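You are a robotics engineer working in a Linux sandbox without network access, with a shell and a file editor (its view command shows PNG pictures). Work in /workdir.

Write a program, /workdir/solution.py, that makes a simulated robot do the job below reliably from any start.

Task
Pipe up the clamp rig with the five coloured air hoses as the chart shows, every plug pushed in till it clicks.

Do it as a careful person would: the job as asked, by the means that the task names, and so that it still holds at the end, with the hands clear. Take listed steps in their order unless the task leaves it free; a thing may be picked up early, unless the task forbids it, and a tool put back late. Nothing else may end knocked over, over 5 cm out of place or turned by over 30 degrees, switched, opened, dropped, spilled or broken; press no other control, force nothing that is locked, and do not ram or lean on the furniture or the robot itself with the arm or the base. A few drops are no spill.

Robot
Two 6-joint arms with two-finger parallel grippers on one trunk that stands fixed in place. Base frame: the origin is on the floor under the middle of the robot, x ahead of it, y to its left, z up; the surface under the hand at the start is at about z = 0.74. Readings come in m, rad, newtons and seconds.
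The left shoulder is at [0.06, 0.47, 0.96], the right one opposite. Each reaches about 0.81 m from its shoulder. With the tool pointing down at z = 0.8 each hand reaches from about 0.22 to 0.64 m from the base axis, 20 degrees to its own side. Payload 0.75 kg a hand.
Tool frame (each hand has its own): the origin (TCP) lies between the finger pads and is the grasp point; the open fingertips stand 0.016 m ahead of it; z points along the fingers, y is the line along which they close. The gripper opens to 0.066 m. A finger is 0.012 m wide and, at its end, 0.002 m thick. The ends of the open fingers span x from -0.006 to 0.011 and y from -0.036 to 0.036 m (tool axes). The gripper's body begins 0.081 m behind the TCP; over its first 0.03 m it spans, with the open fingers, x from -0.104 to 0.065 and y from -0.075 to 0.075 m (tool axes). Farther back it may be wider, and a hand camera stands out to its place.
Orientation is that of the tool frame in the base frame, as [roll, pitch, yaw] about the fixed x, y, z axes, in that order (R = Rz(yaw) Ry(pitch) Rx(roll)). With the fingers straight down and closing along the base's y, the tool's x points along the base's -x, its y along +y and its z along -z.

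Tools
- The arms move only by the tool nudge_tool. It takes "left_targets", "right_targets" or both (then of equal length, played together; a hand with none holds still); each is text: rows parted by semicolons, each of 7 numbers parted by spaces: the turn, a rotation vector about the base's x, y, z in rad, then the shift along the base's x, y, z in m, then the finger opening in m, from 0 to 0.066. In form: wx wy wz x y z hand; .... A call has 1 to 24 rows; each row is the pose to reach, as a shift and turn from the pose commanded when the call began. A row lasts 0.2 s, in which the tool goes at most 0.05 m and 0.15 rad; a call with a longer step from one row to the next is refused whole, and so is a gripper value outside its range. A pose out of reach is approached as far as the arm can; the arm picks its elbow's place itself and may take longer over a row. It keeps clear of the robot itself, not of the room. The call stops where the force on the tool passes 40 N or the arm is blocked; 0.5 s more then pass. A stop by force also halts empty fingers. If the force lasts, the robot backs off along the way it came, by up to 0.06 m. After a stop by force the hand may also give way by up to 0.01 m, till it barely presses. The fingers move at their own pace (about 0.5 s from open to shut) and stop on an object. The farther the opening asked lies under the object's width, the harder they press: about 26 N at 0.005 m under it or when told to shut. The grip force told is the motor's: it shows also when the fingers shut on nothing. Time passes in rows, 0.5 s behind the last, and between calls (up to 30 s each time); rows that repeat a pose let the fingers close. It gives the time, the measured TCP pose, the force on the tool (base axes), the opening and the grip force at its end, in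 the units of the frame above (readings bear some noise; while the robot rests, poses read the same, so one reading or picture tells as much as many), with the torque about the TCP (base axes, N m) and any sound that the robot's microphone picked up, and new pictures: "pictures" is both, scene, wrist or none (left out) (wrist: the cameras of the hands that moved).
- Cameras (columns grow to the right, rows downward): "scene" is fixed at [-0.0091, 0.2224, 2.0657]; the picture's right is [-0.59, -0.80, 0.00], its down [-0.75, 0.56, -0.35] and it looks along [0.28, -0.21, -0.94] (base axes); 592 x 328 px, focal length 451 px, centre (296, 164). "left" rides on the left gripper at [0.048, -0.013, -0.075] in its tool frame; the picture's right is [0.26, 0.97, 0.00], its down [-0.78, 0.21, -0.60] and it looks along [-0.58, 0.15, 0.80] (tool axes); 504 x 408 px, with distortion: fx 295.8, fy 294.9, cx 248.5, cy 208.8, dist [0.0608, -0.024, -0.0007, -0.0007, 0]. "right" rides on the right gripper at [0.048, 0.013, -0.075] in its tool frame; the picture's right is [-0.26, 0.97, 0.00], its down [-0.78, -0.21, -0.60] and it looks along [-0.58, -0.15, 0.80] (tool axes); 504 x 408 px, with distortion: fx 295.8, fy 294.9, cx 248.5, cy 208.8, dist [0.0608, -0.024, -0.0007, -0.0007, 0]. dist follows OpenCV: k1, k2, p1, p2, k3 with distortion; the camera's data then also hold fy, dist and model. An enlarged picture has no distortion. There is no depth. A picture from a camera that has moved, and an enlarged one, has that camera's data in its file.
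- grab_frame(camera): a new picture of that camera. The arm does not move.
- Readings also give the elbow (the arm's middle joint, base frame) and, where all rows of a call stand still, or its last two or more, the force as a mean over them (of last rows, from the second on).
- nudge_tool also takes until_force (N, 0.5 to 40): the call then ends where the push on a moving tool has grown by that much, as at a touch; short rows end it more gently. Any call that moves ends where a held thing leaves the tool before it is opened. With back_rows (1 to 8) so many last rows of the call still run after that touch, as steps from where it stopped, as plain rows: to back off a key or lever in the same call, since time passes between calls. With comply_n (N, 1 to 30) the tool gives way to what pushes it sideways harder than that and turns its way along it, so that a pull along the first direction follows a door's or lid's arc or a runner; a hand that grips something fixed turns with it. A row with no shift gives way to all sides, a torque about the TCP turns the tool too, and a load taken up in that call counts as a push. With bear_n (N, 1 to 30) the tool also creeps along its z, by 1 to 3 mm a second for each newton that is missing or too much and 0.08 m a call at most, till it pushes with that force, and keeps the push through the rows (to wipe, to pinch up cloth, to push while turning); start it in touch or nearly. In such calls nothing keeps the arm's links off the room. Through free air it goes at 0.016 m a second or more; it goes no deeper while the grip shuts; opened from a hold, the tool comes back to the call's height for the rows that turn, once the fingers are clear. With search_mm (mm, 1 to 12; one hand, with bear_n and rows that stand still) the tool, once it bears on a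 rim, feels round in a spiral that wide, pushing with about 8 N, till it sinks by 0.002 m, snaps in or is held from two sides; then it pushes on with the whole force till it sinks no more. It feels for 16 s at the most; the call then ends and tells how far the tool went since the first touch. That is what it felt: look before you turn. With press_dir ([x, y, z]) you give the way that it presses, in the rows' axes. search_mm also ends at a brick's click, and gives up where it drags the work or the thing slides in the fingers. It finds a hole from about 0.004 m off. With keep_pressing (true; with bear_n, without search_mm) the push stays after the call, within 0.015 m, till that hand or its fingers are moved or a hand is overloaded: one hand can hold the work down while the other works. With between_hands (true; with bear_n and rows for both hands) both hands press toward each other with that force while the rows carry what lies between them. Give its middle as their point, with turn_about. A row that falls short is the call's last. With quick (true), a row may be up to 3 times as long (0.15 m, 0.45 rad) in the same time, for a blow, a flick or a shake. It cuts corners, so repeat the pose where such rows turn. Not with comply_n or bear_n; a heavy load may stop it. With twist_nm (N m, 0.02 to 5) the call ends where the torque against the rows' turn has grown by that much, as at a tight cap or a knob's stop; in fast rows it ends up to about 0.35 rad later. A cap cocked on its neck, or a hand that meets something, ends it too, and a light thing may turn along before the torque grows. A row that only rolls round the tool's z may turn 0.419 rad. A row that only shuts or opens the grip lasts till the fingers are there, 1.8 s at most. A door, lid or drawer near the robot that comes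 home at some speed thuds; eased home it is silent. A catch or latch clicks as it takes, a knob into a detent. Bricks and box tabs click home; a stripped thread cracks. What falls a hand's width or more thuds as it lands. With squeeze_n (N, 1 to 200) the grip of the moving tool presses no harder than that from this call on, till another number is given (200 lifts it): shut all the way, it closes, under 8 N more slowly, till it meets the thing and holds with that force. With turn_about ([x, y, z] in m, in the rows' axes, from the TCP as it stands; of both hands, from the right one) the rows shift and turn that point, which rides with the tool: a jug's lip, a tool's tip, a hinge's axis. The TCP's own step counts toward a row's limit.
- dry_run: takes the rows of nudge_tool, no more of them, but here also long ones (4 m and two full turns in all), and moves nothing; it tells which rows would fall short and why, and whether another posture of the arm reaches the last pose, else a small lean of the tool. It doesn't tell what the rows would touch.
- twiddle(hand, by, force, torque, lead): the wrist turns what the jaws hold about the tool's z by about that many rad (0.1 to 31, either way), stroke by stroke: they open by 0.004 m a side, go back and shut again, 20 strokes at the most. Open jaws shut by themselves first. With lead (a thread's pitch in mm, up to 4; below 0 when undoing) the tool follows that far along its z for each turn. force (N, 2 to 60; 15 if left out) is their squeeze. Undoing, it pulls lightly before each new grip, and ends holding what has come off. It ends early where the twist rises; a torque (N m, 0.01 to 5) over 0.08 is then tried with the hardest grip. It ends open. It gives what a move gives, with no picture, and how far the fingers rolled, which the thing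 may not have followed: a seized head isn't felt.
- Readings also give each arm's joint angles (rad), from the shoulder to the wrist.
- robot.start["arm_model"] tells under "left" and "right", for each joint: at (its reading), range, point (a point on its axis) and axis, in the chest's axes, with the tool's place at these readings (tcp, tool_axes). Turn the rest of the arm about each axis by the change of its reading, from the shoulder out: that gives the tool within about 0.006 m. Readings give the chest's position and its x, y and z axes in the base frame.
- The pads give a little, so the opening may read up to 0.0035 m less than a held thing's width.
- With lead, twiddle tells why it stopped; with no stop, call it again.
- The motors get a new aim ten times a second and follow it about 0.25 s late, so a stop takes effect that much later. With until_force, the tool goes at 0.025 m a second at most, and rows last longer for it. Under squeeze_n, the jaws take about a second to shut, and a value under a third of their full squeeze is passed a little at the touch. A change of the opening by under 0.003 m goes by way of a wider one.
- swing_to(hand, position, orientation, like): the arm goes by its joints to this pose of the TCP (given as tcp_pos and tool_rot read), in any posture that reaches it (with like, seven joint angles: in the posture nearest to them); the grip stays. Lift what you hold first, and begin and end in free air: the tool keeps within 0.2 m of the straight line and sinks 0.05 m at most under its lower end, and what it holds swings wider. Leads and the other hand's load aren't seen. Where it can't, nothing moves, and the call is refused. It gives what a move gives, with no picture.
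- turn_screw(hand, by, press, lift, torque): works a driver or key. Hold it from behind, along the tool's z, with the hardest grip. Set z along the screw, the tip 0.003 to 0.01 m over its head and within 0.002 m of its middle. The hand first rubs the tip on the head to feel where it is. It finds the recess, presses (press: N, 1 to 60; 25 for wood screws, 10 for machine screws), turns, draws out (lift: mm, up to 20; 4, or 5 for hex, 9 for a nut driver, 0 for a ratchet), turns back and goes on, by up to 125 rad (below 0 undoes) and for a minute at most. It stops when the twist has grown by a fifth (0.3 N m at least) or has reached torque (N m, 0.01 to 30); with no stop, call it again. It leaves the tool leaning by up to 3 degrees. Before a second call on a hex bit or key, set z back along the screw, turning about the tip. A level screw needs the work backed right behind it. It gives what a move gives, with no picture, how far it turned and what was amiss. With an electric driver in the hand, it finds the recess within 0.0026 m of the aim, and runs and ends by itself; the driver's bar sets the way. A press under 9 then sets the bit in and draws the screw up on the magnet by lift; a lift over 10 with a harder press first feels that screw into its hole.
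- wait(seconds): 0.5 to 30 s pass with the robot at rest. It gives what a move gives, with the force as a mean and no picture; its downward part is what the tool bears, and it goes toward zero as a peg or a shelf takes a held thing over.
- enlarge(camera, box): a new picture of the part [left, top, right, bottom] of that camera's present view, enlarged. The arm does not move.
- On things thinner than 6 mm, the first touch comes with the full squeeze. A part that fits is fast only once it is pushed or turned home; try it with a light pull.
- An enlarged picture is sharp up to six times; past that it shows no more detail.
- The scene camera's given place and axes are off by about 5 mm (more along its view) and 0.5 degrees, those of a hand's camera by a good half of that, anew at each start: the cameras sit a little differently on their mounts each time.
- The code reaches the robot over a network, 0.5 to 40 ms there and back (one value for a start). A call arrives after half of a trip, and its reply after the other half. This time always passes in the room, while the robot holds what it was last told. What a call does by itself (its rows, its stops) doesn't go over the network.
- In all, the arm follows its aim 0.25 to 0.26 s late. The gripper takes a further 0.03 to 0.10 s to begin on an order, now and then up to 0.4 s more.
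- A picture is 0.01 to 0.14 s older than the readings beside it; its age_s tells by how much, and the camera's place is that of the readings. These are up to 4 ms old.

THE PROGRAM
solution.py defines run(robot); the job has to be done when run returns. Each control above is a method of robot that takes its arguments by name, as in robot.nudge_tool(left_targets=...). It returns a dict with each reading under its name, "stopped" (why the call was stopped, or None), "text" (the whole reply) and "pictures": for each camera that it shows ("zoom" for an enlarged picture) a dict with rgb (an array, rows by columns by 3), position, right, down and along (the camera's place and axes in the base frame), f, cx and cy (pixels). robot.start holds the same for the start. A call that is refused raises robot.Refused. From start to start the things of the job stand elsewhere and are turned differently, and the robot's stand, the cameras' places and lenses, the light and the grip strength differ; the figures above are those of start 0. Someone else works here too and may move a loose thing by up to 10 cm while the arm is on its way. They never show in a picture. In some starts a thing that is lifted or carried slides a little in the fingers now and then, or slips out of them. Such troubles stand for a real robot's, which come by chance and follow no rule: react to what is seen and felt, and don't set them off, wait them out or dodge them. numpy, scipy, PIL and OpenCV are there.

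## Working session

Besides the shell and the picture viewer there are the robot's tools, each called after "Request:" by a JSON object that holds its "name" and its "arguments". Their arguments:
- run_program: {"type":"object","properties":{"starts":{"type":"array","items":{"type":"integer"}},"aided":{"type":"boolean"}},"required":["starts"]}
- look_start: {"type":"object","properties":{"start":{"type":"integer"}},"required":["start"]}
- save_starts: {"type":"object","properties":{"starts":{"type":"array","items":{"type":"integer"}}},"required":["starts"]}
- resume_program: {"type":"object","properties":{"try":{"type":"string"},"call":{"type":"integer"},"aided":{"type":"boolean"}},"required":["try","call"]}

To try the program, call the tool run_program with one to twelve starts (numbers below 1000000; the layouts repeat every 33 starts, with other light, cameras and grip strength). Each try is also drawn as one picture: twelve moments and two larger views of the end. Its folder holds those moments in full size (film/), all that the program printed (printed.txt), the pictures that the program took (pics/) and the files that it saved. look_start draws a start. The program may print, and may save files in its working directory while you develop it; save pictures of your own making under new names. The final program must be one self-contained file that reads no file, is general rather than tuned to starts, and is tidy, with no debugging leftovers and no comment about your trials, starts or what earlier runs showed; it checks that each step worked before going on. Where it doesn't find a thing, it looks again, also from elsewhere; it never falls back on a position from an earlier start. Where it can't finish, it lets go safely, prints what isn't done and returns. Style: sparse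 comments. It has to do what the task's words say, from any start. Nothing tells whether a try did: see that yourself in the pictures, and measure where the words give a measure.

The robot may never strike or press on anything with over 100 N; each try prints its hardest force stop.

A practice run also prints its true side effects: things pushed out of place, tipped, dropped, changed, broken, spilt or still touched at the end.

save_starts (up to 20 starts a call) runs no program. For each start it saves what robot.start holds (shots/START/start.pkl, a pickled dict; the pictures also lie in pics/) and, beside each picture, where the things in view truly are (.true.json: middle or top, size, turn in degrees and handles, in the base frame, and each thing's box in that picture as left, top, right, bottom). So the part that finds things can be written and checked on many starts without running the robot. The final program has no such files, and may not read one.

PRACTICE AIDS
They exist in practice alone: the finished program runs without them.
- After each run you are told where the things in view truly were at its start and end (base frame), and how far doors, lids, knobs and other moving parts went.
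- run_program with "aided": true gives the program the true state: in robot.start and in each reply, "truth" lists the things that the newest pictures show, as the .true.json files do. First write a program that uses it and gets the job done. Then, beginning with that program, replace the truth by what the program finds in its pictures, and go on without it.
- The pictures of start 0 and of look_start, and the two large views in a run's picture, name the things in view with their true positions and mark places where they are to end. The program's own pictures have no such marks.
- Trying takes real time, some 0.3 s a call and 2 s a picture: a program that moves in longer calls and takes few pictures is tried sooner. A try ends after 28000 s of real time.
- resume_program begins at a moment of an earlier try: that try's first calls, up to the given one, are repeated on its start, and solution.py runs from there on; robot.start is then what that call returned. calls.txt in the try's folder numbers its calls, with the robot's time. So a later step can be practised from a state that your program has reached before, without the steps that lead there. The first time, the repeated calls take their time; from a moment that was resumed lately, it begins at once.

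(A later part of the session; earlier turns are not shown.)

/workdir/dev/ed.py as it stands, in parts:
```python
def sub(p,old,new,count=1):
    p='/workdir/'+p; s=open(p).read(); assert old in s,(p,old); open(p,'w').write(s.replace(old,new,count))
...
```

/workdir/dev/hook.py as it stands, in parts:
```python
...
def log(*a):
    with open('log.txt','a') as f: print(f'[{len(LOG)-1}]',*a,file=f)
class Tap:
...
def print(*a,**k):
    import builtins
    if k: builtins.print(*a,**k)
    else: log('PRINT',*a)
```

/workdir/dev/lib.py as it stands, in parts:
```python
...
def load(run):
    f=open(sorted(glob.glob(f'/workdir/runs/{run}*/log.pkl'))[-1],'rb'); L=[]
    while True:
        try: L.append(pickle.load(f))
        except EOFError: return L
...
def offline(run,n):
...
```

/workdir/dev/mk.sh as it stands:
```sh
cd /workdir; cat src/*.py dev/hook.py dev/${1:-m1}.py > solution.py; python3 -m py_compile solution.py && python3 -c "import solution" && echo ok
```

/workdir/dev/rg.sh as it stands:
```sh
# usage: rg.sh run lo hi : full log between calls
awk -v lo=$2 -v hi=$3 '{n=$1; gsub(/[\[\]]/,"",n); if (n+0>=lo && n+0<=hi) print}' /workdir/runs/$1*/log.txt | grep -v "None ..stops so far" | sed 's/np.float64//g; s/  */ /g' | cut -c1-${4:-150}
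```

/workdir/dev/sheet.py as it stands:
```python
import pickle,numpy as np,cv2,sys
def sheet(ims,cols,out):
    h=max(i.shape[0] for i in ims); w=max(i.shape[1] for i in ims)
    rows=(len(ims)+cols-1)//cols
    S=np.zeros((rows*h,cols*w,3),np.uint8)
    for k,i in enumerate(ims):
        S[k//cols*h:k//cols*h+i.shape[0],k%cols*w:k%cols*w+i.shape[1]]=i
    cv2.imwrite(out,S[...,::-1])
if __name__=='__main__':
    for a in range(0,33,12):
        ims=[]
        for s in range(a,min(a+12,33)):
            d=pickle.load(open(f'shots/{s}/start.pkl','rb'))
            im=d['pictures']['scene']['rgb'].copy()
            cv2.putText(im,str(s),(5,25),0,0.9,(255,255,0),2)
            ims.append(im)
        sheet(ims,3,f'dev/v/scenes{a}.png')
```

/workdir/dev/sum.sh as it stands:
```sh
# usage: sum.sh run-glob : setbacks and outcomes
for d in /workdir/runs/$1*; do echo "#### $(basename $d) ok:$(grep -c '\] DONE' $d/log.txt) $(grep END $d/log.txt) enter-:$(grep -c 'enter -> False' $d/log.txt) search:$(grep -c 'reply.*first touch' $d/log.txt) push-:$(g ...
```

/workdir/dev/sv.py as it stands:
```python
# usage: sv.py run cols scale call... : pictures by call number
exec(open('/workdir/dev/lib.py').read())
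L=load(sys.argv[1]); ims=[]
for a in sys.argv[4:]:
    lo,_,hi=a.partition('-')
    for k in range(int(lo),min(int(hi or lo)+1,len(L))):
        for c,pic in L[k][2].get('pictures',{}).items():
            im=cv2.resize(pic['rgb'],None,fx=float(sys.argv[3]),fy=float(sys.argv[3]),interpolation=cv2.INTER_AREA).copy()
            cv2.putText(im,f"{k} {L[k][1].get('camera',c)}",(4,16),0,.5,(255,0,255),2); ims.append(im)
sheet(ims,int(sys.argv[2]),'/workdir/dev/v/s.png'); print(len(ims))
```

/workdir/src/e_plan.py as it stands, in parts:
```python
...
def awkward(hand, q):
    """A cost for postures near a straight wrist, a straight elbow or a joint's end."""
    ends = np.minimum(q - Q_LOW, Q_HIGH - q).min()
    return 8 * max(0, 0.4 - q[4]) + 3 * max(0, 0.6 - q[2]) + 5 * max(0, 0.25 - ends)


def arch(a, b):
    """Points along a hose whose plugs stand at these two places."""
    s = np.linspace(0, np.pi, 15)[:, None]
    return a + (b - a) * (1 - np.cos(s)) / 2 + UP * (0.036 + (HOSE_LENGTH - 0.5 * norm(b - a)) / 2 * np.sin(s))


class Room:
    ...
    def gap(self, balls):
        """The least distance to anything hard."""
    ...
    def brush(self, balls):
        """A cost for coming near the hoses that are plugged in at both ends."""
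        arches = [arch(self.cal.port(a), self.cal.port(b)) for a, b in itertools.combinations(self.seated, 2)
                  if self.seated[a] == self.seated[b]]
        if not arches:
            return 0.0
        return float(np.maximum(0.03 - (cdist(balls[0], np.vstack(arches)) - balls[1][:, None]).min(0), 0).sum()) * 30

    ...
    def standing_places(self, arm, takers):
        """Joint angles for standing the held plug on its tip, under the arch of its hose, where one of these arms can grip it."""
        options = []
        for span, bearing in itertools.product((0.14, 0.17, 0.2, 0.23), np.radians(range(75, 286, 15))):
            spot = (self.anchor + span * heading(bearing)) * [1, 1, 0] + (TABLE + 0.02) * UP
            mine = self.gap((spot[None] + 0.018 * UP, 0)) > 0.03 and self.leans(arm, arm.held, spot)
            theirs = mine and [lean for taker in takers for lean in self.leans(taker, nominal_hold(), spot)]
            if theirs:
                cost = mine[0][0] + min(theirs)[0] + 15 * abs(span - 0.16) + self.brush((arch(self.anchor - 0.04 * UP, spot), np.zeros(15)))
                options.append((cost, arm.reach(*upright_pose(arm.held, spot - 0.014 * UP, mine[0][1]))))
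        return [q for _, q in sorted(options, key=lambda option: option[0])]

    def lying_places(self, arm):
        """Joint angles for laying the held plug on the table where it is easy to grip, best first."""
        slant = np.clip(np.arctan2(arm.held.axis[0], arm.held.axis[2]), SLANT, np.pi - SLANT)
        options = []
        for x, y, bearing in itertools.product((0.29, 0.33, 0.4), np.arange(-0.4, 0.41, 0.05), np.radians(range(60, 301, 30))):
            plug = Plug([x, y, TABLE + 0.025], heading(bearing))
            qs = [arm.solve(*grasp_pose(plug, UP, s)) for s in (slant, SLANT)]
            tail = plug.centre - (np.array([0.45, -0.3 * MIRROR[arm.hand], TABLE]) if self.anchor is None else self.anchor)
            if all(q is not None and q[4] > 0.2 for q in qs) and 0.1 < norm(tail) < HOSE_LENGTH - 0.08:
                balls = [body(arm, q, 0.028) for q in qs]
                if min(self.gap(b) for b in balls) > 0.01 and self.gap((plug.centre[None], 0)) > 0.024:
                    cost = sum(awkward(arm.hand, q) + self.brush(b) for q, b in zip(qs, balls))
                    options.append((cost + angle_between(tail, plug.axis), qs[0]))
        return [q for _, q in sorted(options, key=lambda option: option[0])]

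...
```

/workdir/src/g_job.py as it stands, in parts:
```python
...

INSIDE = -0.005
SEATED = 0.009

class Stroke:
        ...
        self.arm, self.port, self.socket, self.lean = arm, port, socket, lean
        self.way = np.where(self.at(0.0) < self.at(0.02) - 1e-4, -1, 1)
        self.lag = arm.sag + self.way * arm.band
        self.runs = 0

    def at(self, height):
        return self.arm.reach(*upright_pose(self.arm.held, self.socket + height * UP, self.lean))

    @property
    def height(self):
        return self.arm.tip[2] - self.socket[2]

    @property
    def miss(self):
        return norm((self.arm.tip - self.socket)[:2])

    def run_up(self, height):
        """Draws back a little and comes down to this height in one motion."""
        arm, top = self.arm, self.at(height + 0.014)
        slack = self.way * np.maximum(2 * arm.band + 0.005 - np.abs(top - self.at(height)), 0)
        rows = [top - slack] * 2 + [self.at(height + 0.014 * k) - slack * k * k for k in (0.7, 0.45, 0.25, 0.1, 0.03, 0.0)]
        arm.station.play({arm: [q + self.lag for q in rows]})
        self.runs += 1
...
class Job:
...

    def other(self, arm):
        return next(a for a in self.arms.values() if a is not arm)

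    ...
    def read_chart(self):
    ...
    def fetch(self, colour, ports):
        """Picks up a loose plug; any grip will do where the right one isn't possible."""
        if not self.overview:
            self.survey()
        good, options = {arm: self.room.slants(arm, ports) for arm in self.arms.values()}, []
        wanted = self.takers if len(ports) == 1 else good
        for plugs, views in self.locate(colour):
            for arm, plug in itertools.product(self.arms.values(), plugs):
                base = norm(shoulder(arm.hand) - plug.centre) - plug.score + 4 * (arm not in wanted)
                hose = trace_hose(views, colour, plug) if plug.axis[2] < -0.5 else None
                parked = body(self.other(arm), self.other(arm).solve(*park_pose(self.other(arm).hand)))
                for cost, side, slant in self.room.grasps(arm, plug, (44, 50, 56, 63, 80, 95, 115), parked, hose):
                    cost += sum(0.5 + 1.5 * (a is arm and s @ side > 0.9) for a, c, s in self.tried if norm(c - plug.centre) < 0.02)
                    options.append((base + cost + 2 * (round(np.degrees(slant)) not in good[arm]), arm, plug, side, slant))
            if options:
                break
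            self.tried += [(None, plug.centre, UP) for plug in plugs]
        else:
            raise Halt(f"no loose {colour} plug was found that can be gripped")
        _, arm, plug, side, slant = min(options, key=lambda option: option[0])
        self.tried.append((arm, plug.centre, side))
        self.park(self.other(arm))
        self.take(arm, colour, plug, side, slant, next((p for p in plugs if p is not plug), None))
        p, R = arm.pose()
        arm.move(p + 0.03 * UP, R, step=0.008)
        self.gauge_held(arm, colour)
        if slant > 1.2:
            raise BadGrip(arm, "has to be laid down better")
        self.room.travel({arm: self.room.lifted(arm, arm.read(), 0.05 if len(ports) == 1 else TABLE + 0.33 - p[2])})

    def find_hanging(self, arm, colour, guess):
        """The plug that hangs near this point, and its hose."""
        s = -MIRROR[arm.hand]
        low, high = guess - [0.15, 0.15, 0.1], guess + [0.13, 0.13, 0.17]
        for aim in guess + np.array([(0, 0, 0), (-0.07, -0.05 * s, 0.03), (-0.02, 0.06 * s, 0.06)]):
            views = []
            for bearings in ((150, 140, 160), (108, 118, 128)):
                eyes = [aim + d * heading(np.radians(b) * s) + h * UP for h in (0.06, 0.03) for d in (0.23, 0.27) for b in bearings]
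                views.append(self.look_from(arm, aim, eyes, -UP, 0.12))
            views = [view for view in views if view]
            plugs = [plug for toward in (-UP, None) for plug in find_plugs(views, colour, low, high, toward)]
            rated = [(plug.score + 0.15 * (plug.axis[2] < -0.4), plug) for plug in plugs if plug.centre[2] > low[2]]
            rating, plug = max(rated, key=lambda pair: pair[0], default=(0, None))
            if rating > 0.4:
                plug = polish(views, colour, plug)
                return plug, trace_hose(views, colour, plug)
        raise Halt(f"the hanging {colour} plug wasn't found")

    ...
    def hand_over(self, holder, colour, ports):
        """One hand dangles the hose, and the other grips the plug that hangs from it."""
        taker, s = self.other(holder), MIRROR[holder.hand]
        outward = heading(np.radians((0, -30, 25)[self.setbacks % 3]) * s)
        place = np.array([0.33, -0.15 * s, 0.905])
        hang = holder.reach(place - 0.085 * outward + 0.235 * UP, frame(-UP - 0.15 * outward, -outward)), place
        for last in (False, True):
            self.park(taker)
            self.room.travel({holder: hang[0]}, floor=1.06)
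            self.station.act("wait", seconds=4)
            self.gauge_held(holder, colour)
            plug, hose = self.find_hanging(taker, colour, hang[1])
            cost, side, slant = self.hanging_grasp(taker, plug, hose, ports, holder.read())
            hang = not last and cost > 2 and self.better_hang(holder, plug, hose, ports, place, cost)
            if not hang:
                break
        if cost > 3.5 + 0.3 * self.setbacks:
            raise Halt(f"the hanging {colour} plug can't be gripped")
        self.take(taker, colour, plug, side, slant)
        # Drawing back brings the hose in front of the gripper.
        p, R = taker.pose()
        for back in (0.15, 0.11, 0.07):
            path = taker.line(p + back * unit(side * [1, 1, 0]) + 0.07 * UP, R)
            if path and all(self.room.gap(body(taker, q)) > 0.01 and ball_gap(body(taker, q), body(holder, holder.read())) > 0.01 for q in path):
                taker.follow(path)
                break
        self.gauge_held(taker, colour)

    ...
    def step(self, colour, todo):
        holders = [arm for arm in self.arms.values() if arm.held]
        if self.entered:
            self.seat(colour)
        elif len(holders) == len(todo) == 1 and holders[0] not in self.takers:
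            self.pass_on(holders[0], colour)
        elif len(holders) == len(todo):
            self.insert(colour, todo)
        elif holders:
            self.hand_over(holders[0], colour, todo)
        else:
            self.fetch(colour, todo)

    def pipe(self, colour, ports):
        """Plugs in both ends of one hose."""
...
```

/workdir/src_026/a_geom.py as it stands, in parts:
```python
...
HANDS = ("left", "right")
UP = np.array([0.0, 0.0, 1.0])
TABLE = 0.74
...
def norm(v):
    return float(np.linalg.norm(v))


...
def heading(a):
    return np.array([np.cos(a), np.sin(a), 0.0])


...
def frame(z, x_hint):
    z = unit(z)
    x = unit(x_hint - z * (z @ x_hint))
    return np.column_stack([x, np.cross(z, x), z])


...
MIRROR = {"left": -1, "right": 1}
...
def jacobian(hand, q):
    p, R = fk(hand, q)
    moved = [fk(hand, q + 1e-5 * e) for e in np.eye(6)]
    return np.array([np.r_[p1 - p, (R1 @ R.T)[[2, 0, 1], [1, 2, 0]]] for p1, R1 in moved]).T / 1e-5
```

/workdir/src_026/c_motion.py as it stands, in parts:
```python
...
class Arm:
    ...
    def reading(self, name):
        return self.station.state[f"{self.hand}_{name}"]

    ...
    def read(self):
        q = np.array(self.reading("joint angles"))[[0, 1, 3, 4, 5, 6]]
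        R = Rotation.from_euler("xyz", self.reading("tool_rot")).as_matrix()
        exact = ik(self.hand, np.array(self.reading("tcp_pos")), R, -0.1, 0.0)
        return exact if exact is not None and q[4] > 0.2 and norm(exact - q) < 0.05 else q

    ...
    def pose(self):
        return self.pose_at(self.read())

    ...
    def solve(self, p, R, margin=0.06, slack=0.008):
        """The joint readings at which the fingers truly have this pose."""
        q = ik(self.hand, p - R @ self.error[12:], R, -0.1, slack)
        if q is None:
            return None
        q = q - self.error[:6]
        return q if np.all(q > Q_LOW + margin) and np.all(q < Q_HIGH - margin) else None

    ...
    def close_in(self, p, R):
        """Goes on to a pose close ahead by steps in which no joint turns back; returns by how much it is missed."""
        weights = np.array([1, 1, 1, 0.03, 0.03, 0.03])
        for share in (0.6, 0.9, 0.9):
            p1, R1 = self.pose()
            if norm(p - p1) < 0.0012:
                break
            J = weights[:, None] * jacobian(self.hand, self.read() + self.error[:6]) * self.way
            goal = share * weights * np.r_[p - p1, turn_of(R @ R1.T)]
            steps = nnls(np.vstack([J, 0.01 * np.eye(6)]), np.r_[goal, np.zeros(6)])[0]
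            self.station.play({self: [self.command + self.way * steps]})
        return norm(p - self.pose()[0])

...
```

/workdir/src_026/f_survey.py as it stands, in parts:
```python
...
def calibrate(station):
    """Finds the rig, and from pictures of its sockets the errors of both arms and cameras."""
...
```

```bash
cd /workdir; sh dev/rg.sh 027_start6 462 500 170 | grep -v "tip run\|     tip" | head -30; cat > dev/t70.py <<'EOF'
exec(open('/workdir/dev/lib.py').read())
L=load('027_start6')
for k in list(range(470,484)):
    n,a,r=L[k]
    print(k,n,a.get('right_targets','').split(';')[-1],r.get('right_tcp_pos'),r.get('right_force'),r.get('right_width'))
EOF
python3 dev/t70.py; python3 dev/sv.py 027_start6 3 0.9 471-480
```

```text
[467] == ('fetch', ['white', ['D']]) t 837.7 cpu 218
[467] find white 1 | [ 292.1 -133.9 735.6] tilt 136 az 170 s=0.32 err [-11.9 10.1 -22.4] ttilt 35 | [630.1 -86.4 733.6] tilt 103 az 39 s=0.28 err [162.1 94.6 -66.4] ttilt
[467] find white 1 | [ 305.1 -142.9 763.3] tilt 32 az 147 s=0.55 err [1.1 1.1 5.3] ttilt 35 | [ 323.9 -177.2 835.7] tilt 96 az -88 s=0.28 err [ 19.9 -33.2 77.7] ttilt 35
[471] find white 2 | [ 306. -143.1 757.4] tilt 34 az 146 s=0.51 err [ 2. 0.9 -0.6] ttilt 35 | [ 353.9 -182.8 783.1] tilt 55 az -109 s=0.21 err [ 49.9 -38.8 25.1] ttilt 35
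[471] cost None
[471] take right side [-0.74 -0.64 0.2 ] 50.0
[473] find white 1 | [ 297.4 -149.6 762.1] tilt 44 az 164 s=0.41 err [-6.6 -5.6 4.1] ttilt 35 | [ 307.1 -135.8 750.2] tilt 60 az -178 s=0.37 err [ 3.1 8.2 -7.8] ttilt 35 
[473] refind [ 306. -142.6 756.8] tilt 36 az 150 s=0.41 err [ 2. 1.4 -1.2] ttilt 35 moved [ 0.4 0.9 -1.5]
[475] refind [ 305. -143.2 757.3] tilt 37 az 154 s=0.54 err [ 1. 0.8 -0.7] ttilt 35 moved [-1. -0.7 0.5]
[479] reply nudge_tool stopped in row 1 (right hand): the force on the tool passed its limit at 40 N (the readings are from after the stop); the commanded pose is now the
[481] PRINT white hose: a move was stopped: stopped in row 1 (right hand): the force on the tool passed its limit at 40 N (the readings are from after the stop); the comm
[481] == ('recover', 'a move was stopped: stopped in row 1 (right hand): the force on the tool passed its limit at 40 N (the readings are from after the stop); the comman
[485] == ('fetch', ['white', ['D']]) t 878.3 cpu 234
470 nudge_tool -0.52248 -0.21686 -0.01546 -0.02236 0.07033 -0.01903 0.06600 [0.2791, -0.1364, 0.8787] [-3.8, -7.9, -0.6] 0.0652
471 grab_frame  None None None
472 nudge_tool 1.20966 -0.07804 -0.68787 0.01289 -0.06876 -0.04877 0.02800 [0.2865, -0.2014, 0.8274] [4.3, 3.9, -6.1] 0.0282
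473 grab_frame  None None None
474 nudge_tool -0.00968 0.03805 0.00589 0.01866 0.03103 -0.03857 0.02800 [0.3067, -0.1762, 0.7932] [-3.2, -3.5, 5.0] 0.0282
475 enlarge  None None None
476 nudge_tool -0.00139 0.00738 0.00565 0.00162 0.01734 -0.01301 0.02800 [0.3086, -0.159, 0.7805] [-3.0, -3.7, 3.9] 0.0282
477 nudge_tool -0.00123 0.00104 0.00392 0.00091 0.00285 -0.00308 0.02800 [0.3079, -0.1563, 0.7776] [-7.3, -7.9, 5.7] 0.0281
478 nudge_tool -0.00026 -0.00197 -0.00006 0.00204 0.00183 -0.00198 0.02800 [0.3077, -0.1555, 0.7766] [-14.7, -16.0, 15.4] 0.028
479 nudge_tool -0.00029 -0.00532 -0.00104 0.00222 0.00110 -0.00108 0.02800 [0.3073, -0.155, 0.7769] [-4.4, -5.8, 9.6] 0.029
480 swing_to  [0.3073, -0.1547, 0.7772] [-1.4, 0.6, 1.8] 0.0268
481 swing_to  [0.3046, -0.1545, 0.7767] [-2.2, -1.3, -2.1] 0.0268
482 nudge_tool -0.00115 0.01105 0.00912 -0.00271 0.00016 -0.00056 0.02800 [0.3018, -0.1539, 0.7764] [-2.1, -2.8, -0.8] 0.028
483 nudge_tool 0 0 0 0 0 0 0.0250 [0.3032, -0.154, 0.7763] [-0.2, -1.7, -2.1] 0.0249
3
```

View /workdir/dev/v/s.png

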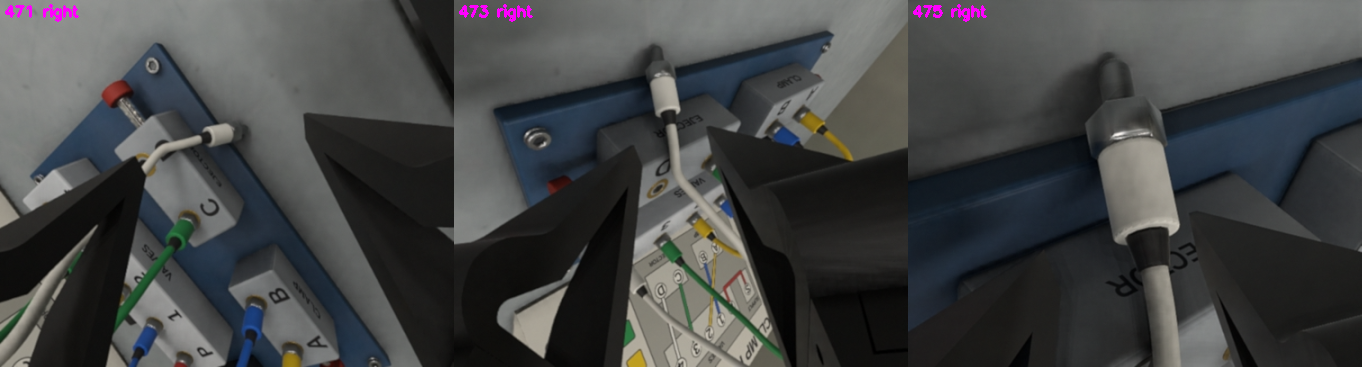

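```bash
cd /workdir; cp -r src src_027; cat > dev/t70.py <<'EOF'
exec(open('/workdir/dev/lib.py').read())
job=offline('027_start10',int(sorted(int(f.split('state')[1][:-4]) for f in glob.glob('runs/027_start10/state*.pkl'))[1]))
for h,holder in job.arms.items():
  s=MIRROR[h]
  for yaw in range(-110,111,10):
    outward = heading(np.radians(yaw) * s)
    place = np.array([0.33, -0.15 * s, 0.905])
    q=holder.solve(place - 0.085 * outward + 0.235 * UP, frame(-UP - 0.15 * outward, -outward))
    print(h,yaw,None if q is None else (np.round(q,2),round(awkward(h,q),2)))
EOF
python3 dev/t70.py | grep right; sh dev/rg.sh 027_start10 40 135 190 | grep -v "find red 1"; ls dev/m*.py
```

```text
right -110 None
right -100 None
right -90 (array([0.95, 0.5 , 0.58, 0.06, 1.97, 2.59]), np.float64(0.16))
right -80 (array([0.97, 0.45, 0.66, 0.08, 1.95, 2.43]), np.float64(0.01))
right -70 (array([0.98, 0.41, 0.74, 0.1 , 1.94, 2.27]), 0)
right -60 (array([0.99, 0.36, 0.81, 0.11, 1.93, 2.11]), 0)
right -50 (array([1.  , 0.32, 0.88, 0.12, 1.93, 1.95]), 0)
right -40 (array([1.  , 0.27, 0.95, 0.13, 1.93, 1.78]), 0)
right -30 (array([1.  , 0.23, 1.01, 0.13, 1.94, 1.6 ]), 0)
right -20 (array([1.  , 0.19, 1.07, 0.13, 1.94, 1.42]), 0)
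right -10 (array([0.99, 0.15, 1.12, 0.12, 1.96, 1.24]), np.float64(0.04))
right 0 (array([0.98, 0.12, 1.16, 0.1 , 1.97, 1.05]), np.float64(0.11))
right 10 (array([0.96, 0.09, 1.2 , 0.08, 1.98, 0.85]), np.float64(0.17))
right 20 (array([0.94, 0.07, 1.23, 0.06, 2.  , 0.65]), np.float64(0.24))
right 30 (array([0.92, 0.05, 1.25, 0.03, 2.01, 0.44]), np.float64(0.29))
right 40 (array([0.9 , 0.04, 1.26, 0.  , 2.01, 0.23]), np.float64(0.32))
right 50 (array([ 0.87,  0.04,  1.26, -0.03,  2.02,  0.02]), np.float64(0.33))
right 60 (array([ 0.84,  0.05,  1.26, -0.06,  2.01, -0.19]), np.float64(0.32))
right 70 (array([ 0.82,  0.06,  1.25, -0.09,  2.01, -0.4 ]), np.float64(0.29))
right 80 (array([ 0.79,  0.08,  1.22, -0.12,  2.  , -0.61]), np.float64(0.24))
right 90 (array([ 0.78,  0.1 ,  1.19, -0.14,  1.98, -0.81]), np.float64(0.18))
right 100 (array([ 0.76,  0.13,  1.15, -0.16,  1.97, -1.  ]), np.float64(0.11))
right 110 (array([ 0.75,  0.16,  1.11, -0.18,  1.96, -1.19]), np.float64(0.05))
[48] find red 2 | [ 327.9 -226.5 745.5] tilt 84 az -148 s=0.60 err [ 4.9 4.5 -2.5] ttilt 88 | [ 304.7 -193.7 745.3] tilt 87 az -149 s=0.58 err [ 3.7 4.3 -2.7] ttilt 90 | [ 418.4 -212.4 775.6
[48] cost None
[48] take right side [-0.01 -0.21 0.98] 56.0
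[50] refind [ 329.5 -226.8 749.4] tilt 87 az -148 s=0.67 err [6.5 4.2 1.4] ttilt 88 moved [ 1.3 -0.4 2.9]
[52] refind [ 328.8 -226.6 748.4] tilt 86 az -147 s=0.70 err [5.8 4.4 0.4] ttilt 88 moved [-0.7 0.2 -1. ]
[56] close_in [ 0.6 0.9 -0.5] [ 1. 1. 1. 0. -1. -1.]
[57] took tip [27.2 -0. 28.9] slant 55.2 y -0.0 s=0.00 w=13.4 F 32.9
[59] held right tip [36.6 1.5 28.5] slant 62.4 y 2.0 s=0.67 w=13.4 | [ 321. -232.2 776.4] tilt 94 az -148 s=0.67 err [7. 3.8 1.4] ttilt 95
[60] == ('hand_over', ['red', ['S', 'P']]) t 109.0 cpu 25
[63] held right tip [35.2 0.9 30.4] slant 58.1 y 0.7 s=0.71 w=13.3 | [ 224.2 -152.1 1128.7] tilt 66 az 179 s=0.71 err [5.2 6.9 0.7] ttilt 72
[71] find red 2 | [ 260.4 -191.6 935.2] tilt 53 az 94 s=0.15 err [17.4 -7.6 1.2] ttilt 86
[71] find red 2 | [ 261.3 -201.3 945. ] tilt 118 az -50 s=0.17 err [ 18.3 -17.3 11. ] ttilt 86
[75] find red 2 | [ 404.4 -209.1 786.3] tilt 56 az -61 s=0.20 err [ 161.4 -25.1 -147.7] ttilt 86
[75] PRINT red hose: the hanging red plug wasn't found
[75] == ('recover', "the hanging red plug wasn't found") t 156.4 cpu 52
[76] == ('hand_over', ['red', ['S', 'P']]) t 166.9 cpu 52
[79] held right tip [36.3 0.1 28.9] slant 61.7 y -0.4 s=0.72 w=13.1 | [ 235.6 -94.2 1124.6] tilt 71 az 150 s=0.72 err [4.6 5.8 0.6] ttilt 73
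[87] find red 2 | [ 265.2 -121.5 927. ] tilt 85 az 89 s=0.19 err [20.2 13.5 -6. ] ttilt 85
[91] find red 2 | [ 331.5 -242.6 881.2] tilt 46 az 25 s=0.20 err [ 92.5 -109.6 -49.8] ttilt 86 | [ 254.7 -158.3 931.6] tilt 39 az -38 s=0.19 err [ 15.7 -25.3 0.6] ttilt 86 | [ 300.7 -225.4 8
[91] find red 2 | [ 331.5 -242.6 881.2] tilt 46 az 25 s=0.20 err [ 92.5 -109.6 -49.8] ttilt 86 | [ 248.7 -150.5 936.2] tilt 46 az -66 s=0.18 err [ 9.7 -17.5 5.2] ttilt 86 | [ 300.7 -225.4 89
[91] PRINT red hose: the hanging red plug wasn't found
[91] == ('recover', "the hanging red plug wasn't found") t 214.8 cpu 81
[92] == ('hand_over', ['red', ['S', 'P']]) t 226.2 cpu 81
[95] held right tip [36.4 0.5 28.6] slant 61.7 y 0.1 s=0.74 w=13.3 | [ 233.8 -196.3 1123.7] tilt 70 az -155 s=0.74 err [4.8 6.7 1.7] ttilt 72
[99] find red 2 | [ 268. -223.6 932.2] tilt 83 az 160 s=0.29 err [ 7. -7.6 0.2] ttilt 85
[99] find red 2 | [ 268. -223.8 932.2] tilt 83 az 160 s=0.29 err [ 7. -7.8 0.2] ttilt 85
[103] find red 2 | [ 295. -284.7 917.3] tilt 80 az 177 s=0.20 err [ 34. -68.7 -14.7] ttilt 85
[103] find red 2 | [ 294.2 -282.5 917.8] tilt 80 az 176 s=0.20 err [ 33.2 -66.5 -14.2] ttilt 85 | [ 285.1 -222.2 939.2] tilt 101 az -29 s=0.18 err [24.1 -6.2 7.2] ttilt 85
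[107] find red 2 | [ 274.1 -252.7 924.8] tilt 82 az 169 s=0.20 err [ 13.1 -36.7 -7.2] ttilt 85 | [ 279.5 -285.5 915.5] tilt 76 az 177 s=0.19 err [ 18.5 -69.5 -16.5] ttilt 85 | [ 407.5 -208.5
[107] find red 2 | [ 274.2 -252.8 924.7] tilt 82 az 168 s=0.20 err [ 13.2 -36.8 -7.3] ttilt 85 | [ 351.1 -165.7 830.1] tilt 72 az -48 s=0.17 err [ 90.1 50.3 -101.9] ttilt 85
[107] PRINT red hose: the hanging red plug wasn't found
[107] == ('recover', "the hanging red plug wasn't found") t 273.2 cpu 109
[107] put_down right 13.3
[113] == ('fetch', ['red', ['S', 'P']]) t 294.3 cpu 110
dev/m1.py
dev/m2.py
```

```bash
cd /workdir; cat dev/m2.py | head -30; cat > dev/e1.py <<'EOF'
exec(open('/workdir/dev/ed.py').read())
g='/workdir/src/g_job.py'
sub(g,'''        for aim in guess + np.array([(0, 0, 0), (-0.07, -0.05 * s, 0.03), (-0.02, 0.06 * s, 0.06)]):
            views = []
            for bearings in ((150, 140, 160), (108, 118, 128)):
                eyes = [aim + d * heading(np.radians(b) * s) + h * UP for h in (0.06, 0.03) for d in (0.23, 0.27) for b in bearings]
''','''        below = self.other(arm).pose()[0] - 0.2 * UP
        for aim, rise in ((guess, 0.06), (below, 0.13), (guess + [-0.02, 0.06 * s, 0.06], 0.06)):
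            views = []
            for bearings in ((150, 140, 160), (108, 118, 128)):
                eyes = [aim + np.sqrt(d * d - h * h) * heading(np.radians(b) * s) + h * UP
                        for h in (rise, rise / 2) for d in (0.237, 0.275) for b in bearings]
''')
sub(g,"np.radians((0, -30, 25)[self.setbacks % 3]) * s","np.radians((0, -70, 70, -35, 35)[self.setbacks % 5]) * s")
sub(g,"0.05 if len(ports) == 1 else TABLE + 0.33 - p[2]","0.05 if len(ports) == 1 or self.singly else TABLE + 0.33 - p[2]")
sub(g,"        elif len(holders) == len(todo):\n","        elif len(holders) == len(todo) or holders and self.singly:\n")
sub(g,'''    def other(self, arm):
''','''    @property
    def singly(self):
        """Whether to give up holding both ends of the hose at once."""
        return self.setbacks >= SINGLY

    def other(self, arm):
''')
sub(g,"INSIDE = -0.005\n","SINGLY = 6\nINSIDE = -0.005\n")
e='/workdir/src/e_plan.py'
sub(e,'''                cost = mine[0][0] + min(theirs)[0] + 15 * abs(span - 0.16) + self.brush((arch(self.anchor - 0.04 * UP, spot), np.zeros(15)))
''','''                cost = (mine[0][0] + min(theirs)[0] + 15 * abs(span - 0.16) + 3 * max(0, abs(bearing - np.pi) - 1)
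                        + self.brush((arch(self.anchor - 0.04 * UP, spot), np.zeros(15))))
''')
sub(e,'''                if min(self.gap(b) for b in balls) > 0.01 and self.gap((plug.centre[None], 0)) > 0.024:
''','''                winds = self.anchor is not None and abs((qs[0] - arm.read()) @ [-1, 0, 0, 1, 0, 1]) > 2.6
                if min(self.gap(b) for b in balls) > 0.01 and self.gap((plug.centre[None], 0)) > 0.024 and not winds:
''')
c='/workdir/src/c_motion.py'
sub(c,'''        weights = np.array([1, 1, 1, 0.03, 0.03, 0.03])
''','''        weights, force = np.array([1, 1, 1, 0.03, 0.03, 0.03]), np.array(self.reading("force"))
''')
sub(c,"            if norm(p - p1) < 0.0012:\n","            if norm(p - p1) < 0.0012 or norm(self.reading(\"force\") - force) > 14:\n")
EOF
python3 dev/e1.py; python3 - <<'EOF'
exec(open('/workdir/dev/lib.py').read())
# sign of joint contributions to the yaw of a tool that points down
for h in HANDS:
    q=np.array([.5,.4,1.6,0.1,1.1,.3]); print(h,np.round(jacobian(h,q)[5],2))
EOF
```

```text
def enter_old(self):
    for k in range(5):
        self.run_up(0.003)
        if self.miss < 0.0007 + 0.0002 * k: break
    force = 0.0
    while force < 7 and self.height > INSIDE:
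        force += 0 if self.step(0.002, force) else 2
    log('  old ->',self.height <= INSIDE,self.port,mm(self.arm.tip-self.socket))
    return self.height <= INSIDE
wrap(Stroke,'dab',lambda r,s: log('     tip dab',mm(s.arm.tip-s.socket)))
lu=Job.line_up; seen=set()
def line_up(j,arm,colour,port,socket,lean):
    if port not in seen:
        seen.add(port)
        for k in range(6 if arm.hand=='left' else 2):
            s=lu(j,arm,colour,port,socket,lean); socket=s.socket
            (enter_old if k%3==1 else Stroke.enter)(s)
            if j.station.clicked: log('CLICK'); raise Halt('click')
            s.withdraw()
    return lu(j,arm,colour,port,socket,lean)
Job.line_up=line_up
def run(robot):
    tap=Tap(robot)
    try:
        job=Job(tap); calibrate(job.station); chart=job.read_chart()
        for c in ('green','white'):
            job.pipe(c,chart[c]); log('DONE' if all(p in job.room.seated for p in chart[c]) else 'FAILED',c)
    except Exception: log(traceback.format_exc())
    tap.grab_frame(camera='scene'); log('END',NOW['t'])
left [-1.    0.    0.    0.42 -0.09  1.  ]
right [ 1.   -0.   -0.   -0.42  0.09 -1.  ]Traceback (most recent call last):
  File "/workdir/dev/e1.py", line 3, in <module>
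    sub(g,'''        for aim in guess + np.array([(0, 0, 0), (-0.07, -0.05 * s, 0.03), (-0.02, 0.06 * s, 0.06)]):
    ~~~^^^^^^^^^^^^^^^^^^^^^^^^^^^^^^^^^^^^^^^^^^^^^^^^^^^^^^^^^^^^^^^^^^^^^^^^^^^^^^^^^^^^^^^^^^^^^^^^^^^^^^^^^^
                views = []
                ^^^^^^^^^^
    ...<7 lines>...
                            for h in (rise, rise / 2) for d in (0.237, 0.275) for b in bearings]
                            ^^^^^^^^^^^^^^^^^^^^^^^^^^^^^^^^^^^^^^^^^^^^^^^^^^^^^^^^^^^^^^^^^^^^
    ''')
    ^^^^
  File "<string>", line 2, in sub
FileNotFoundError: [Errno 2] No such file or directory: '/workdir//workdir/src/g_job.py'
```

```bash
cd /workdir; sed -i "s#='/workdir/src/#='src/#" dev/e1.py; python3 dev/e1.py; cat > dev/m3.py <<'EOF'
def run(robot):
    tap=Tap(robot)
    try:
        job=Job(tap); calibrate(job.station); chart=job.read_chart()
        for c in ('red',):
            job.pipe(c,chart[c]); log('DONE' if all(p in job.room.seated for p in chart[c]) else 'FAILED',c)
    except Exception: log(traceback.format_exc())
    tap.grab_frame(camera='scene'); log('END',NOW['t'])
EOF
sh dev/mk.sh m3; diff -r src src_027 | grep -c '^<'
```

```text
ok
19
```

Request:
{"name": "run_program", "arguments": {"starts": [10,29,8,11], "aided": true}}

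```text
start 10: the program ran to its end; ended at 583 s after 259 calls; force stops 0; side effects: none; picture: runs/028_start10/film.png
truly, at the start (base frame, m): red air hose middle [0.354, -0.262, 0.745]; red hose plug middle [0.323, -0.231, 0.748], turned 33.0 degrees; red hose plug middle [0.301, -0.198, 0.748], turned -143.0 degrees; blue air hose middle [0.404, 0.253, 0.751]; blue hose plug middle [0.331, 0.335, 0.748], turned -58.0 degrees; blue hose plug middle [0.347, 0.347, 0.747], turned 134.0 degrees; yellow air hose middle [0.534, -0.408, 0.744]; yellow hose plug middle [0.433, -0.458, 0.747], turned -165.0 degrees; yellow hose plug middle [0.422, -0.417, 0.747], turned -164.0 degrees; green air hose middle [0.376, 0.249, 0.746]; green hose plug middle [0.301, 0.168, 0.748], turned 131.0 degrees; green hose plug middle [0.283, 0.189, 0.748], turned 145.0 degrees; white air hose middle [0.281, -0.169, 0.744]; white hose plug middle [0.269, -0.085, 0.747], turned 79.0 degrees; white hose plug middle [0.31, -0.094, 0.747], turned 83.0 degrees
truly, at the end (base frame, m): red air hose middle [0.269, -0.258, 0.746]; red hose plug middle [0.289, -0.206, 0.752], turned 122.0 degrees; red hose plug middle [0.339, -0.215, 0.747], turned 138.0 degrees; blue air hose middle [0.404, 0.253, 0.751]; blue hose plug middle [0.347, 0.347, 0.747], turned 134.0 degrees; yellow air hose middle [0.534, -0.408, 0.744]; yellow hose plug middle [0.433, -0.458, 0.747], turned -165.0 degrees; yellow hose plug middle [0.422, -0.417, 0.747], turned -164.0 degrees; white air hose middle [0.278, -0.17, 0.744]; white hose plug middle [0.269, -0.085, 0.747], turned 74.0 degrees; white hose plug middle [0.315, -0.095, 0.747], turned 90.0 degrees

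start 29: the program ran to its end; ended at 444 s after 219 calls; force stops 0; side effects: none; picture: runs/028_start29/film.png
truly, at the start (base frame, m): red air hose middle [0.497, -0.197, 0.746]; red hose plug middle [0.39, -0.18, 0.748], turned -178.0 degrees; red hose plug middle [0.399, -0.152, 0.75], turned -46.0 degrees; blue air hose middle [0.502, 0.494, 0.744]; blue hose plug middle [0.405, 0.439, 0.747], turned -162.0 degrees; blue hose plug middle [0.392, 0.478, 0.747], turned -160.0 degrees; yellow air hose middle [0.407, -0.307, 0.744]; yellow hose plug middle [0.309, -0.365, 0.747], turned -157.0 degrees; yellow hose plug middle [0.3, -0.333, 0.747], turned -152.0 degrees; green air hose middle [0.375, 0.245, 0.744]; green hose plug middle [0.274, 0.197, 0.748], turned 168.0 degrees; green hose plug middle [0.285, 0.238, 0.747], turned 163.0 degrees; white air hose middle [0.249, -0.002, 0.744]; white hose plug middle [0.271, 0.108, 0.747], turned 66.0 degrees; white hose plug middle [0.31, 0.092, 0.747], turned 68.0 degrees
truly, at the end (base frame, m): red air hose middle [0.512, 0.147, 0.91]; red hose plug middle [0.518, 0.111, 0.8], turned -135.0 degrees; red hose plug middle [0.518, 0.195, 0.81], turned -92.0 degrees; blue air hose middle [0.502, 0.494, 0.744]; blue hose plug middle [0.405, 0.439, 0.747], turned -162.0 degrees; blue hose plug middle [0.392, 0.478, 0.747], turned -160.0 degrees; yellow air hose middle [0.408, -0.309, 0.744]; yellow hose plug middle [0.31, -0.364, 0.747], turned -156.0 degrees; yellow hose plug middle [0.301, -0.333, 0.747], turned -156.0 degrees; white air hose middle [0.249, -0.002, 0.744]

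start 8: the program ran to its end; ended at 208 s after 124 calls; force stops 0; side effects: none; picture: runs/028_start8/film.png
truly, at the start (base frame, m): red air hose middle [0.374, -0.255, 0.744]; red hose plug middle [0.271, -0.234, 0.747], turned 170.0 degrees; red hose plug middle [0.279, -0.192, 0.747], turned 169.0 degrees; blue air hose middle [0.5, 0.351, 0.744]; blue hose plug middle [0.41, 0.285, 0.747], turned -155.0 degrees; blue hose plug middle [0.392, 0.323, 0.747], turned -154.0 degrees; yellow air hose middle [0.491, -0.365, 0.744]; yellow hose plug middle [0.384, -0.4, 0.747], turned -173.0 degrees; yellow hose plug middle [0.379, -0.358, 0.747], turned -172.0 degrees; green air hose middle [0.392, 0.154, 0.746]; green hose plug middle [0.294, 0.116, 0.747], turned 101.0 degrees; green hose plug middle [0.319, 0.149, 0.748], turned -39.0 degrees; white air hose middle [0.318, -0.099, 0.744]; white hose plug middle [0.272, 0.003, 0.747], turned 102.0 degrees; white hose plug middle [0.313, 0.013, 0.747], turned 104.0 degrees; hose chart middle [0.771, -0.059, 0.873], turned -79.0 degrees
truly, at the end (base frame, m): red air hose middle [0.508, 0.036, 0.911]; red hose plug middle [0.518, 0.011, 0.8], turned 10.0 degrees; red hose plug middle [0.517, 0.095, 0.81], turned -67.0 degrees; blue air hose middle [0.5, 0.351, 0.744]; blue hose plug middle [0.41, 0.285, 0.747], turned -155.0 degrees; blue hose plug middle [0.392, 0.323, 0.747], turned -154.0 degrees; yellow air hose middle [0.491, -0.365, 0.744]; yellow hose plug middle [0.384, -0.4, 0.747], turned -173.0 degrees; yellow hose plug middle [0.379, -0.358, 0.747], turned -172.0 degrees; green air hose middle [0.392, 0.154, 0.746]; green hose plug middle [0.294, 0.116, 0.747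], turned 101.0 degrees; green hose plug middle [0.319, 0.149, 0.748], turned -39.0 degrees; white air hose middle [0.318, -0.099, 0.744]; white hose plug middle [0.272, 0.003, 0.747], turned 102.0 degrees; white hose plug middle [0.313, 0.013, 0.747], turned 104.0 degrees

start 11: the program ran to its end; ended at 216 s after 134 calls; force stops 0; side effects: none; picture: runs/028_start11/film.png
truly, at the start (base frame, m): red air hose middle [0.419, -0.26, 0.744]; red hose plug middle [0.308, -0.271, 0.747], turned 175.0 degrees; red hose plug middle [0.312, -0.229, 0.747], turned 175.0 degrees; blue air hose middle [0.591, 0.259, 0.744]; blue hose plug middle [0.48, 0.245, 0.747], turned 175.0 degrees; blue hose plug middle [0.483, 0.287, 0.747], turned 177.0 degrees; yellow air hose middle [0.526, -0.389, 0.744]; yellow hose plug middle [0.417, -0.417, 0.747], turned -177.0 degrees; yellow hose plug middle [0.415, -0.375, 0.747], turned -176.0 degrees; green air hose middle [0.425, 0.141, 0.744]; green hose plug middle [0.316, 0.114, 0.748], turned 161.0 degrees; green hose plug middle [0.333, 0.152, 0.747], turned 154.0 degrees; white air hose middle [0.296, -0.103, 0.744]; white hose plug middle [0.32, 0.006, 0.747], turned 65.0 degrees; white hose plug middle [0.358, -0.01, 0.747], turned 67.0 degrees
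truly, at the end (base frame, m): red air hose middle [0.579, 0.046, 0.913]; red hose plug middle [0.568, 0.011, 0.8], turned 22.0 degrees; red hose plug middle [0.568, 0.095, 0.81], turned -32.0 degrees; blue air hose middle [0.591, 0.259, 0.744]; blue hose plug middle [0.48, 0.245, 0.747], turned 175.0 degrees; blue hose plug middle [0.483, 0.287, 0.747], turned 177.0 degrees; yellow air hose middle [0.526, -0.389, 0.744]; yellow hose plug middle [0.417, -0.417, 0.747], turned -177.0 degrees; yellow hose plug middle [0.415, -0.375, 0.747], turned -176.0 degrees; green air hose middle [0.425, 0.141, 0.744]; green hose plug middle [0.316, 0.114, 0.748], turned 161.0 degrees; green hose plug middle [0.333, 0.152, 0.747], turned 154.0 degrees; white air hose middle [0.296, -0.103, 0.744]
```

```bash
cd /workdir; sh dev/sum.sh 028 150; sh dev/rg.sh 028_start10 58 260 170 | grep -v "find red 1\|tip run\|     tip\|refind\|close_in" | cut -c1-150
```

```text
#### 028_start10 ok:0 [259] END 583.1 enter-:0 search:0 push-:0
[74] red hose: the hanging red plug wasn't found
[88] red hose: the left arm can't reach that far
4 [90] red hose: there is no free way for the arm
2 [190] red hose: port S is hidden
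[211] red hose: port P is hidden
[253] red hose: the plug in the right hand can't be brought to its port
[258] FAILED red
#### 028_start11 ok:1 [134] END 215.9 enter-:0 search:0 push-:0
#### 028_start29 ok:1 [219] END 443.7 enter-:0 search:0 push-:0
3 [74] red hose: the hanging red plug wasn't found
#### 028_start8 ok:1 [124] END 207.6 enter-:0 search:0 push-:0
[58] held right tip [26.3 0.1 28.8] slant 53.4 y -0.3 s=0.71 w=13.4 | [ 326.2 -225.4 774.1] tilt 85 az -148 s=0.71 err [6.2 5.6 0.1] ttilt 90
[59] == ('hand_over', ['red', ['S', 'P']]) t 108.3 cpu 24
[62] held right tip [27.4 0.4 27.6] slant 56.4 y -0.2 s=0.67 w=13.4 | [ 228.6 -150.8 1132.6] tilt 65 az 180 s=0.67 err [3.6 8.2 0.6] ttilt 67
[66] find red 2 | [ 257. -263.6 932.3] tilt 75 az 149 s=0.19 err [ 8. -80.6 -7.7] ttilt 81
[66] find red 2 | [ 267.1 -204.1 942.8] tilt 99 az -54 s=0.20 err [ 18.1 -21.1 2.8] ttilt 81 | [ 256.7 -256.4 932.8] tilt 75 az 148 s=0.19 err [ 7.7 -
[70] find red 2 | [ 266.9 -195.9 939. ] tilt 19 az -79 s=0.20 err [ 17.9 -12.9 -1. ] ttilt 81 | [ 304.4 -296.7 888.8] tilt 33 az -107 s=0.17 err [ 55.
[70] find red 2 | [ 266.9 -195.9 939. ] tilt 19 az -79 s=0.20 err [ 17.9 -12.9 -1. ] ttilt 81 | [ 336. -176.6 834.4] tilt 70 az -39 s=0.17 err [ 87. 6
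[74] find red 2 | [ 263.5 -280. 913.7] tilt 72 az 156 s=0.16 err [ 14.5 -97. -26.3] ttilt 81
[74] PRINT red hose: the hanging red plug wasn't found
[74] == ('recover', "the hanging red plug wasn't found") t 153.3 cpu 49
[75] == ('hand_over', ['red', ['S', 'P']]) t 163.6 cpu 49
[78] held right tip [27.6 0.1 28. ] slant 56.8 y -0.1 s=0.77 w=13.3 | [ 299.4 -58.4 1124.6] tilt 65 az 110 s=0.77 err [ 4.4 6.6 -0.4] ttilt 67
[82] find red 2 | [ 267.8 -116.6 950.6] tilt 69 az 75 s=0.22 err [-17.2 -16.6 16.6] ttilt 81 | [ 291.4 -136.9 947.6] tilt 58 az 50 s=0.16 err [ 6.4 -3
[82] find red 2 | [ 310.9 -156.4 925.8] tilt 78 az 24 s=0.20 err [ 25.9 -56.4 -8.2] ttilt 81 | [ 307.7 -139.1 928.7] tilt 79 az 33 s=0.20 err [ 22.7 -
[86] find red 2 | [287.8 -93.1 932.3] tilt 79 az 59 s=0.48 err [4.8 2.9 2.3] ttilt 81 | [ 308.8 -186.4 886.3] tilt 66 az 33 s=0.24 err [ 25.8 -90.4 -4
[86] find red 2 | [287.7 -93. 932.4] tilt 79 az 59 s=0.48 err [4.7 3. 2.4] ttilt 81
[86] hanging [287.6 -92.8 931.7] tilt 80 az 62 s=0.48 err [4.6 3.2 1.7] ttilt 81
[86] cost 1.24
[86] take left side [-0.62 0.46 0.63] 63.0
[88] PRINT red hose: the left arm can't reach that far
[88] == ('recover', "the left arm can't reach that far") t 210.8 cpu 72
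[90] PRINT red hose: there is no free way for the arm
[90] == ('recover', 'there is no free way for the arm') t 213.8 cpu 74
[90] put_down right 13.3
[98] == ('fetch', ['red', ['S', 'P']]) t 233.3 cpu 75
[122] find red 2 | [ 302.8 -156.9 747.9] tilt 85 az 155 s=0.57 err [ 4.8 3.1 -0.1] ttilt 87 | [ 293.1 -198. 753.2] tilt 90 az 149 s=0.57 err [5.1 5. 0
[122] cost None
[122] take right side [-0.08 -0.15 0.98] 50.0
[135] took tip [26. -0. 32.8] slant 50.4 y -0.0 s=0.00 w=13.3 F 33.3
[137] held right tip [32.6 -0.1 21.8] slant 64.5 y -1.0 s=0.74 w=13.3 | [ 292.3 -201.3 785.2] tilt 109 az 153 s=0.74 err [7.3 3.7 1.2] ttilt 110
[138] == ('hand_over', ['red', ['S', 'P']]) t 300.3 cpu 93
[141] held right tip [31.7 -0.2 23.2] slant 62.6 y -1.0 s=0.67 w=13.3 | [ 247.4 -91.8 1128.7] tilt 71 az 146 s=0.67 err [ 4.4 7.2 -0.3] ttilt 74
[145] find red 2 | [ 256.9 -137.1 926.8] tilt 81 az 81 s=0.23 err [ 4.9 -3.1 -0.2] ttilt 84 | [ 286.1 -163.9 918.4] tilt 76 az 67 s=0.18 err [ 34.1 -2
[149] find red 2 | [ 255.3 -128.9 930.5] tilt 82 az 83 s=0.37 err [3.3 5.1 3.5] ttilt 84 | [ 298. -165.9 904.6] tilt 62 az 37 s=0.26 err [ 46. -31.9 -
[149] find red 2 | [ 255.3 -128.8 930.6] tilt 82 az 83 s=0.37 err [3.3 5.2 3.6] ttilt 84 | [ 399.7 -205.4 785. ] tilt 74 az -58 s=0.23 err [ 147.7 -71
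[149] hanging [ 300.5 -168. 902.4] tilt 64 az 37 s=0.26 err [ 48.5 -34. -24.6] ttilt 84
[149] better_hang cost 4.46 (array([ 0.76, 0.16, 1.11, -0.18, 1.87, -1.79]), array([ 330. , -150. , 902.4]))
[154] held right tip [29.7 0. 26.3] slant 57.1 y -0.4 s=0.71 w=13.3 | [ 382.6 -226.9 1125.4] tilt 66 az -34 s=0.71 err [2.6 6.1 0.4] ttilt 74
[158] find red 2 | [ 382.7 -205.5 921.3] tilt 83 az -99 s=0.36 err [11.7 -7.5 -1.7] ttilt 84
[158] find red 2 | [ 382.8 -205.7 921.3] tilt 83 az -99 s=0.36 err [11.8 -7.7 -1.7] ttilt 84 | [ 424.8 -214.9 922.2] tilt 102 az 27 s=0.18 err [ 53.8 
[162] find red 2 | [ 376.8 -193.4 923.2] tilt 80 az -92 s=0.45 err [5.8 4.6 0.2] ttilt 84 | [ 457.1 -296.1 812.6] tilt 79 az 25 s=0.16 err [ 86.1 -98.
[162] find red 2 | [ 376.9 -193.3 923.1] tilt 80 az -92 s=0.45 err [5.9 4.7 0.1] ttilt 84
[162] hanging [ 376.7 -193.8 923.2] tilt 80 az -94 s=0.45 err [5.7 4.2 0.2] ttilt 84
[162] cost 4.1
[162] take left side [-0.98 0.09 -0.17] 63.0
[171] took tip [31.9 0. 17. ] slant 68.5 y -0.0 s=0.00 w=13.3 F 32.7
[173] held left tip [32.4 0.1 18.4] slant 68.7 y 0.6 s=0.61 w=13.3 | [ 230.2 -179. 985.2] tilt 81 az -91 s=0.61 err [6.2 2. 0.2] ttilt 82
[173] == ('insert', ['red', ['S', 'P']]) t 419.1 cpu 144
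[173] share [('right', 'P', (-153.5)), ('left', 'S', (126.3))]
[173] PRINT red hose: there is no free way for the arm
[173] == ('recover', 'there is no free way for the arm') t 419.1 cpu 150
[173] == ('insert', ['red', ['S', 'P']]) t 419.1 cpu 150
[173] share [('right', 'P', (-153.5)), ('left', 'S', (126.3))]
[173] PRINT red hose: there is no free way for the arm
[173] == ('recover', 'there is no free way for the arm') t 419.1 cpu 155
[173] == ('insert', ['red', ['S', 'P']]) t 419.1 cpu 155
[173] share [('right', 'P', (-153.5)), ('left', 'S', (126.3))]
[173] PRINT red hose: there is no free way for the arm
[173] == ('recover', 'there is no free way for the arm') t 419.1 cpu 160
[173] put_down left 13.3
[178] == ('insert', ['red', ['S', 'P']]) t 450.3 cpu 161
[178] share [('right', 'S', (-113.9))]
[181] held right tip [32.7 0.5 21.5] slant 65.3 y 0.1 s=0.77 w=13.2 | [519.4 97.1 842.8] tilt 8 az -118 s=0.77 err [-0.6 4.1 -2.2] ttilt 8
[183] held right tip [32. 0.3 22.6] slant 63.6 y -0.1 s=0.77 w=13.2 | [520.9 99.3 837.1] tilt 1 az 40 s=0.77 err [-1.1 4.3 -2.9] ttilt 1
[185] socket None
[187] socket None
[189] socket None
[190] PRINT red hose: port S is hidden
[190] == ('recover', 'port S is hidden') t 467.6 cpu 163
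[190] == ('insert', ['red', ['S', 'P']]) t 467.6 cpu 163
[190] share [('right', 'S', (-153.9))]
[194] held right tip [32.1 0.3 22.6] slant 63.6 y -0.1 s=0.70 w=13.2 | [520. 101.2 848.2] tilt 0 az 45 s=0.70 err [-1. 6.2 -1.8] ttilt 2
[196] socket None
[198] socket None
[200] socket None
[201] PRINT red hose: port S is hidden
[201] == ('recover', 'port S is hidden') t 484.6 cpu 165
[201] == ('insert', ['red', ['S', 'P']]) t 484.6 cpu 165
[201] share [('right', 'P', (-138.5))]
[204] held right tip [32.2 0.4 22.4] slant 63.9 y -0.0 s=0.70 w=13.2 | [523.8 17.5 846.2] tilt 0 az 4 s=0.70 err [ 0.8 6.5 -0.8] ttilt 1
[206] socket None
[208] socket None
[210] socket None
[211] PRINT red hose: port P is hidden
[211] == ('recover', 'port P is hidden') t 497.8 cpu 167
[211] put_down right 13.2
[217] == ('fetch', ['red', ['S', 'P']]) t 512.5 cpu 167
[241] find red 2 | [ 297.3 -204.9 751.6] tilt 97 az 140 s=0.62 err [4.3 5.1 0.6] ttilt 102 | [ 355.2 -221.4 750. ] tilt 79 az 107 s=0.31 err [5.2 5.6 
[241] cost None
[241] take right side [-0.01 -0.22 0.98] 56.0
[250] took tip [27.4 -0. 28.9] slant 56.3 y -0.0 s=0.00 w=12.9 F 33.1
[252] held right tip [35.9 1.5 24.4] slant 72.4 y 2.5 s=0.67 w=12.9 | [ 294.2 -203.5 781.3] tilt 116 az 139 s=0.67 err [6.2 4.5 2.3] ttilt 103
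[253] == ('insert', ['red', ['S', 'P']]) t 574.2 cpu 186
[253] PRINT red hose: the plug in the right hand can't be brought to its port
[253] put_down right 12.9
[258] FAILED red
[259] END 583.1
```

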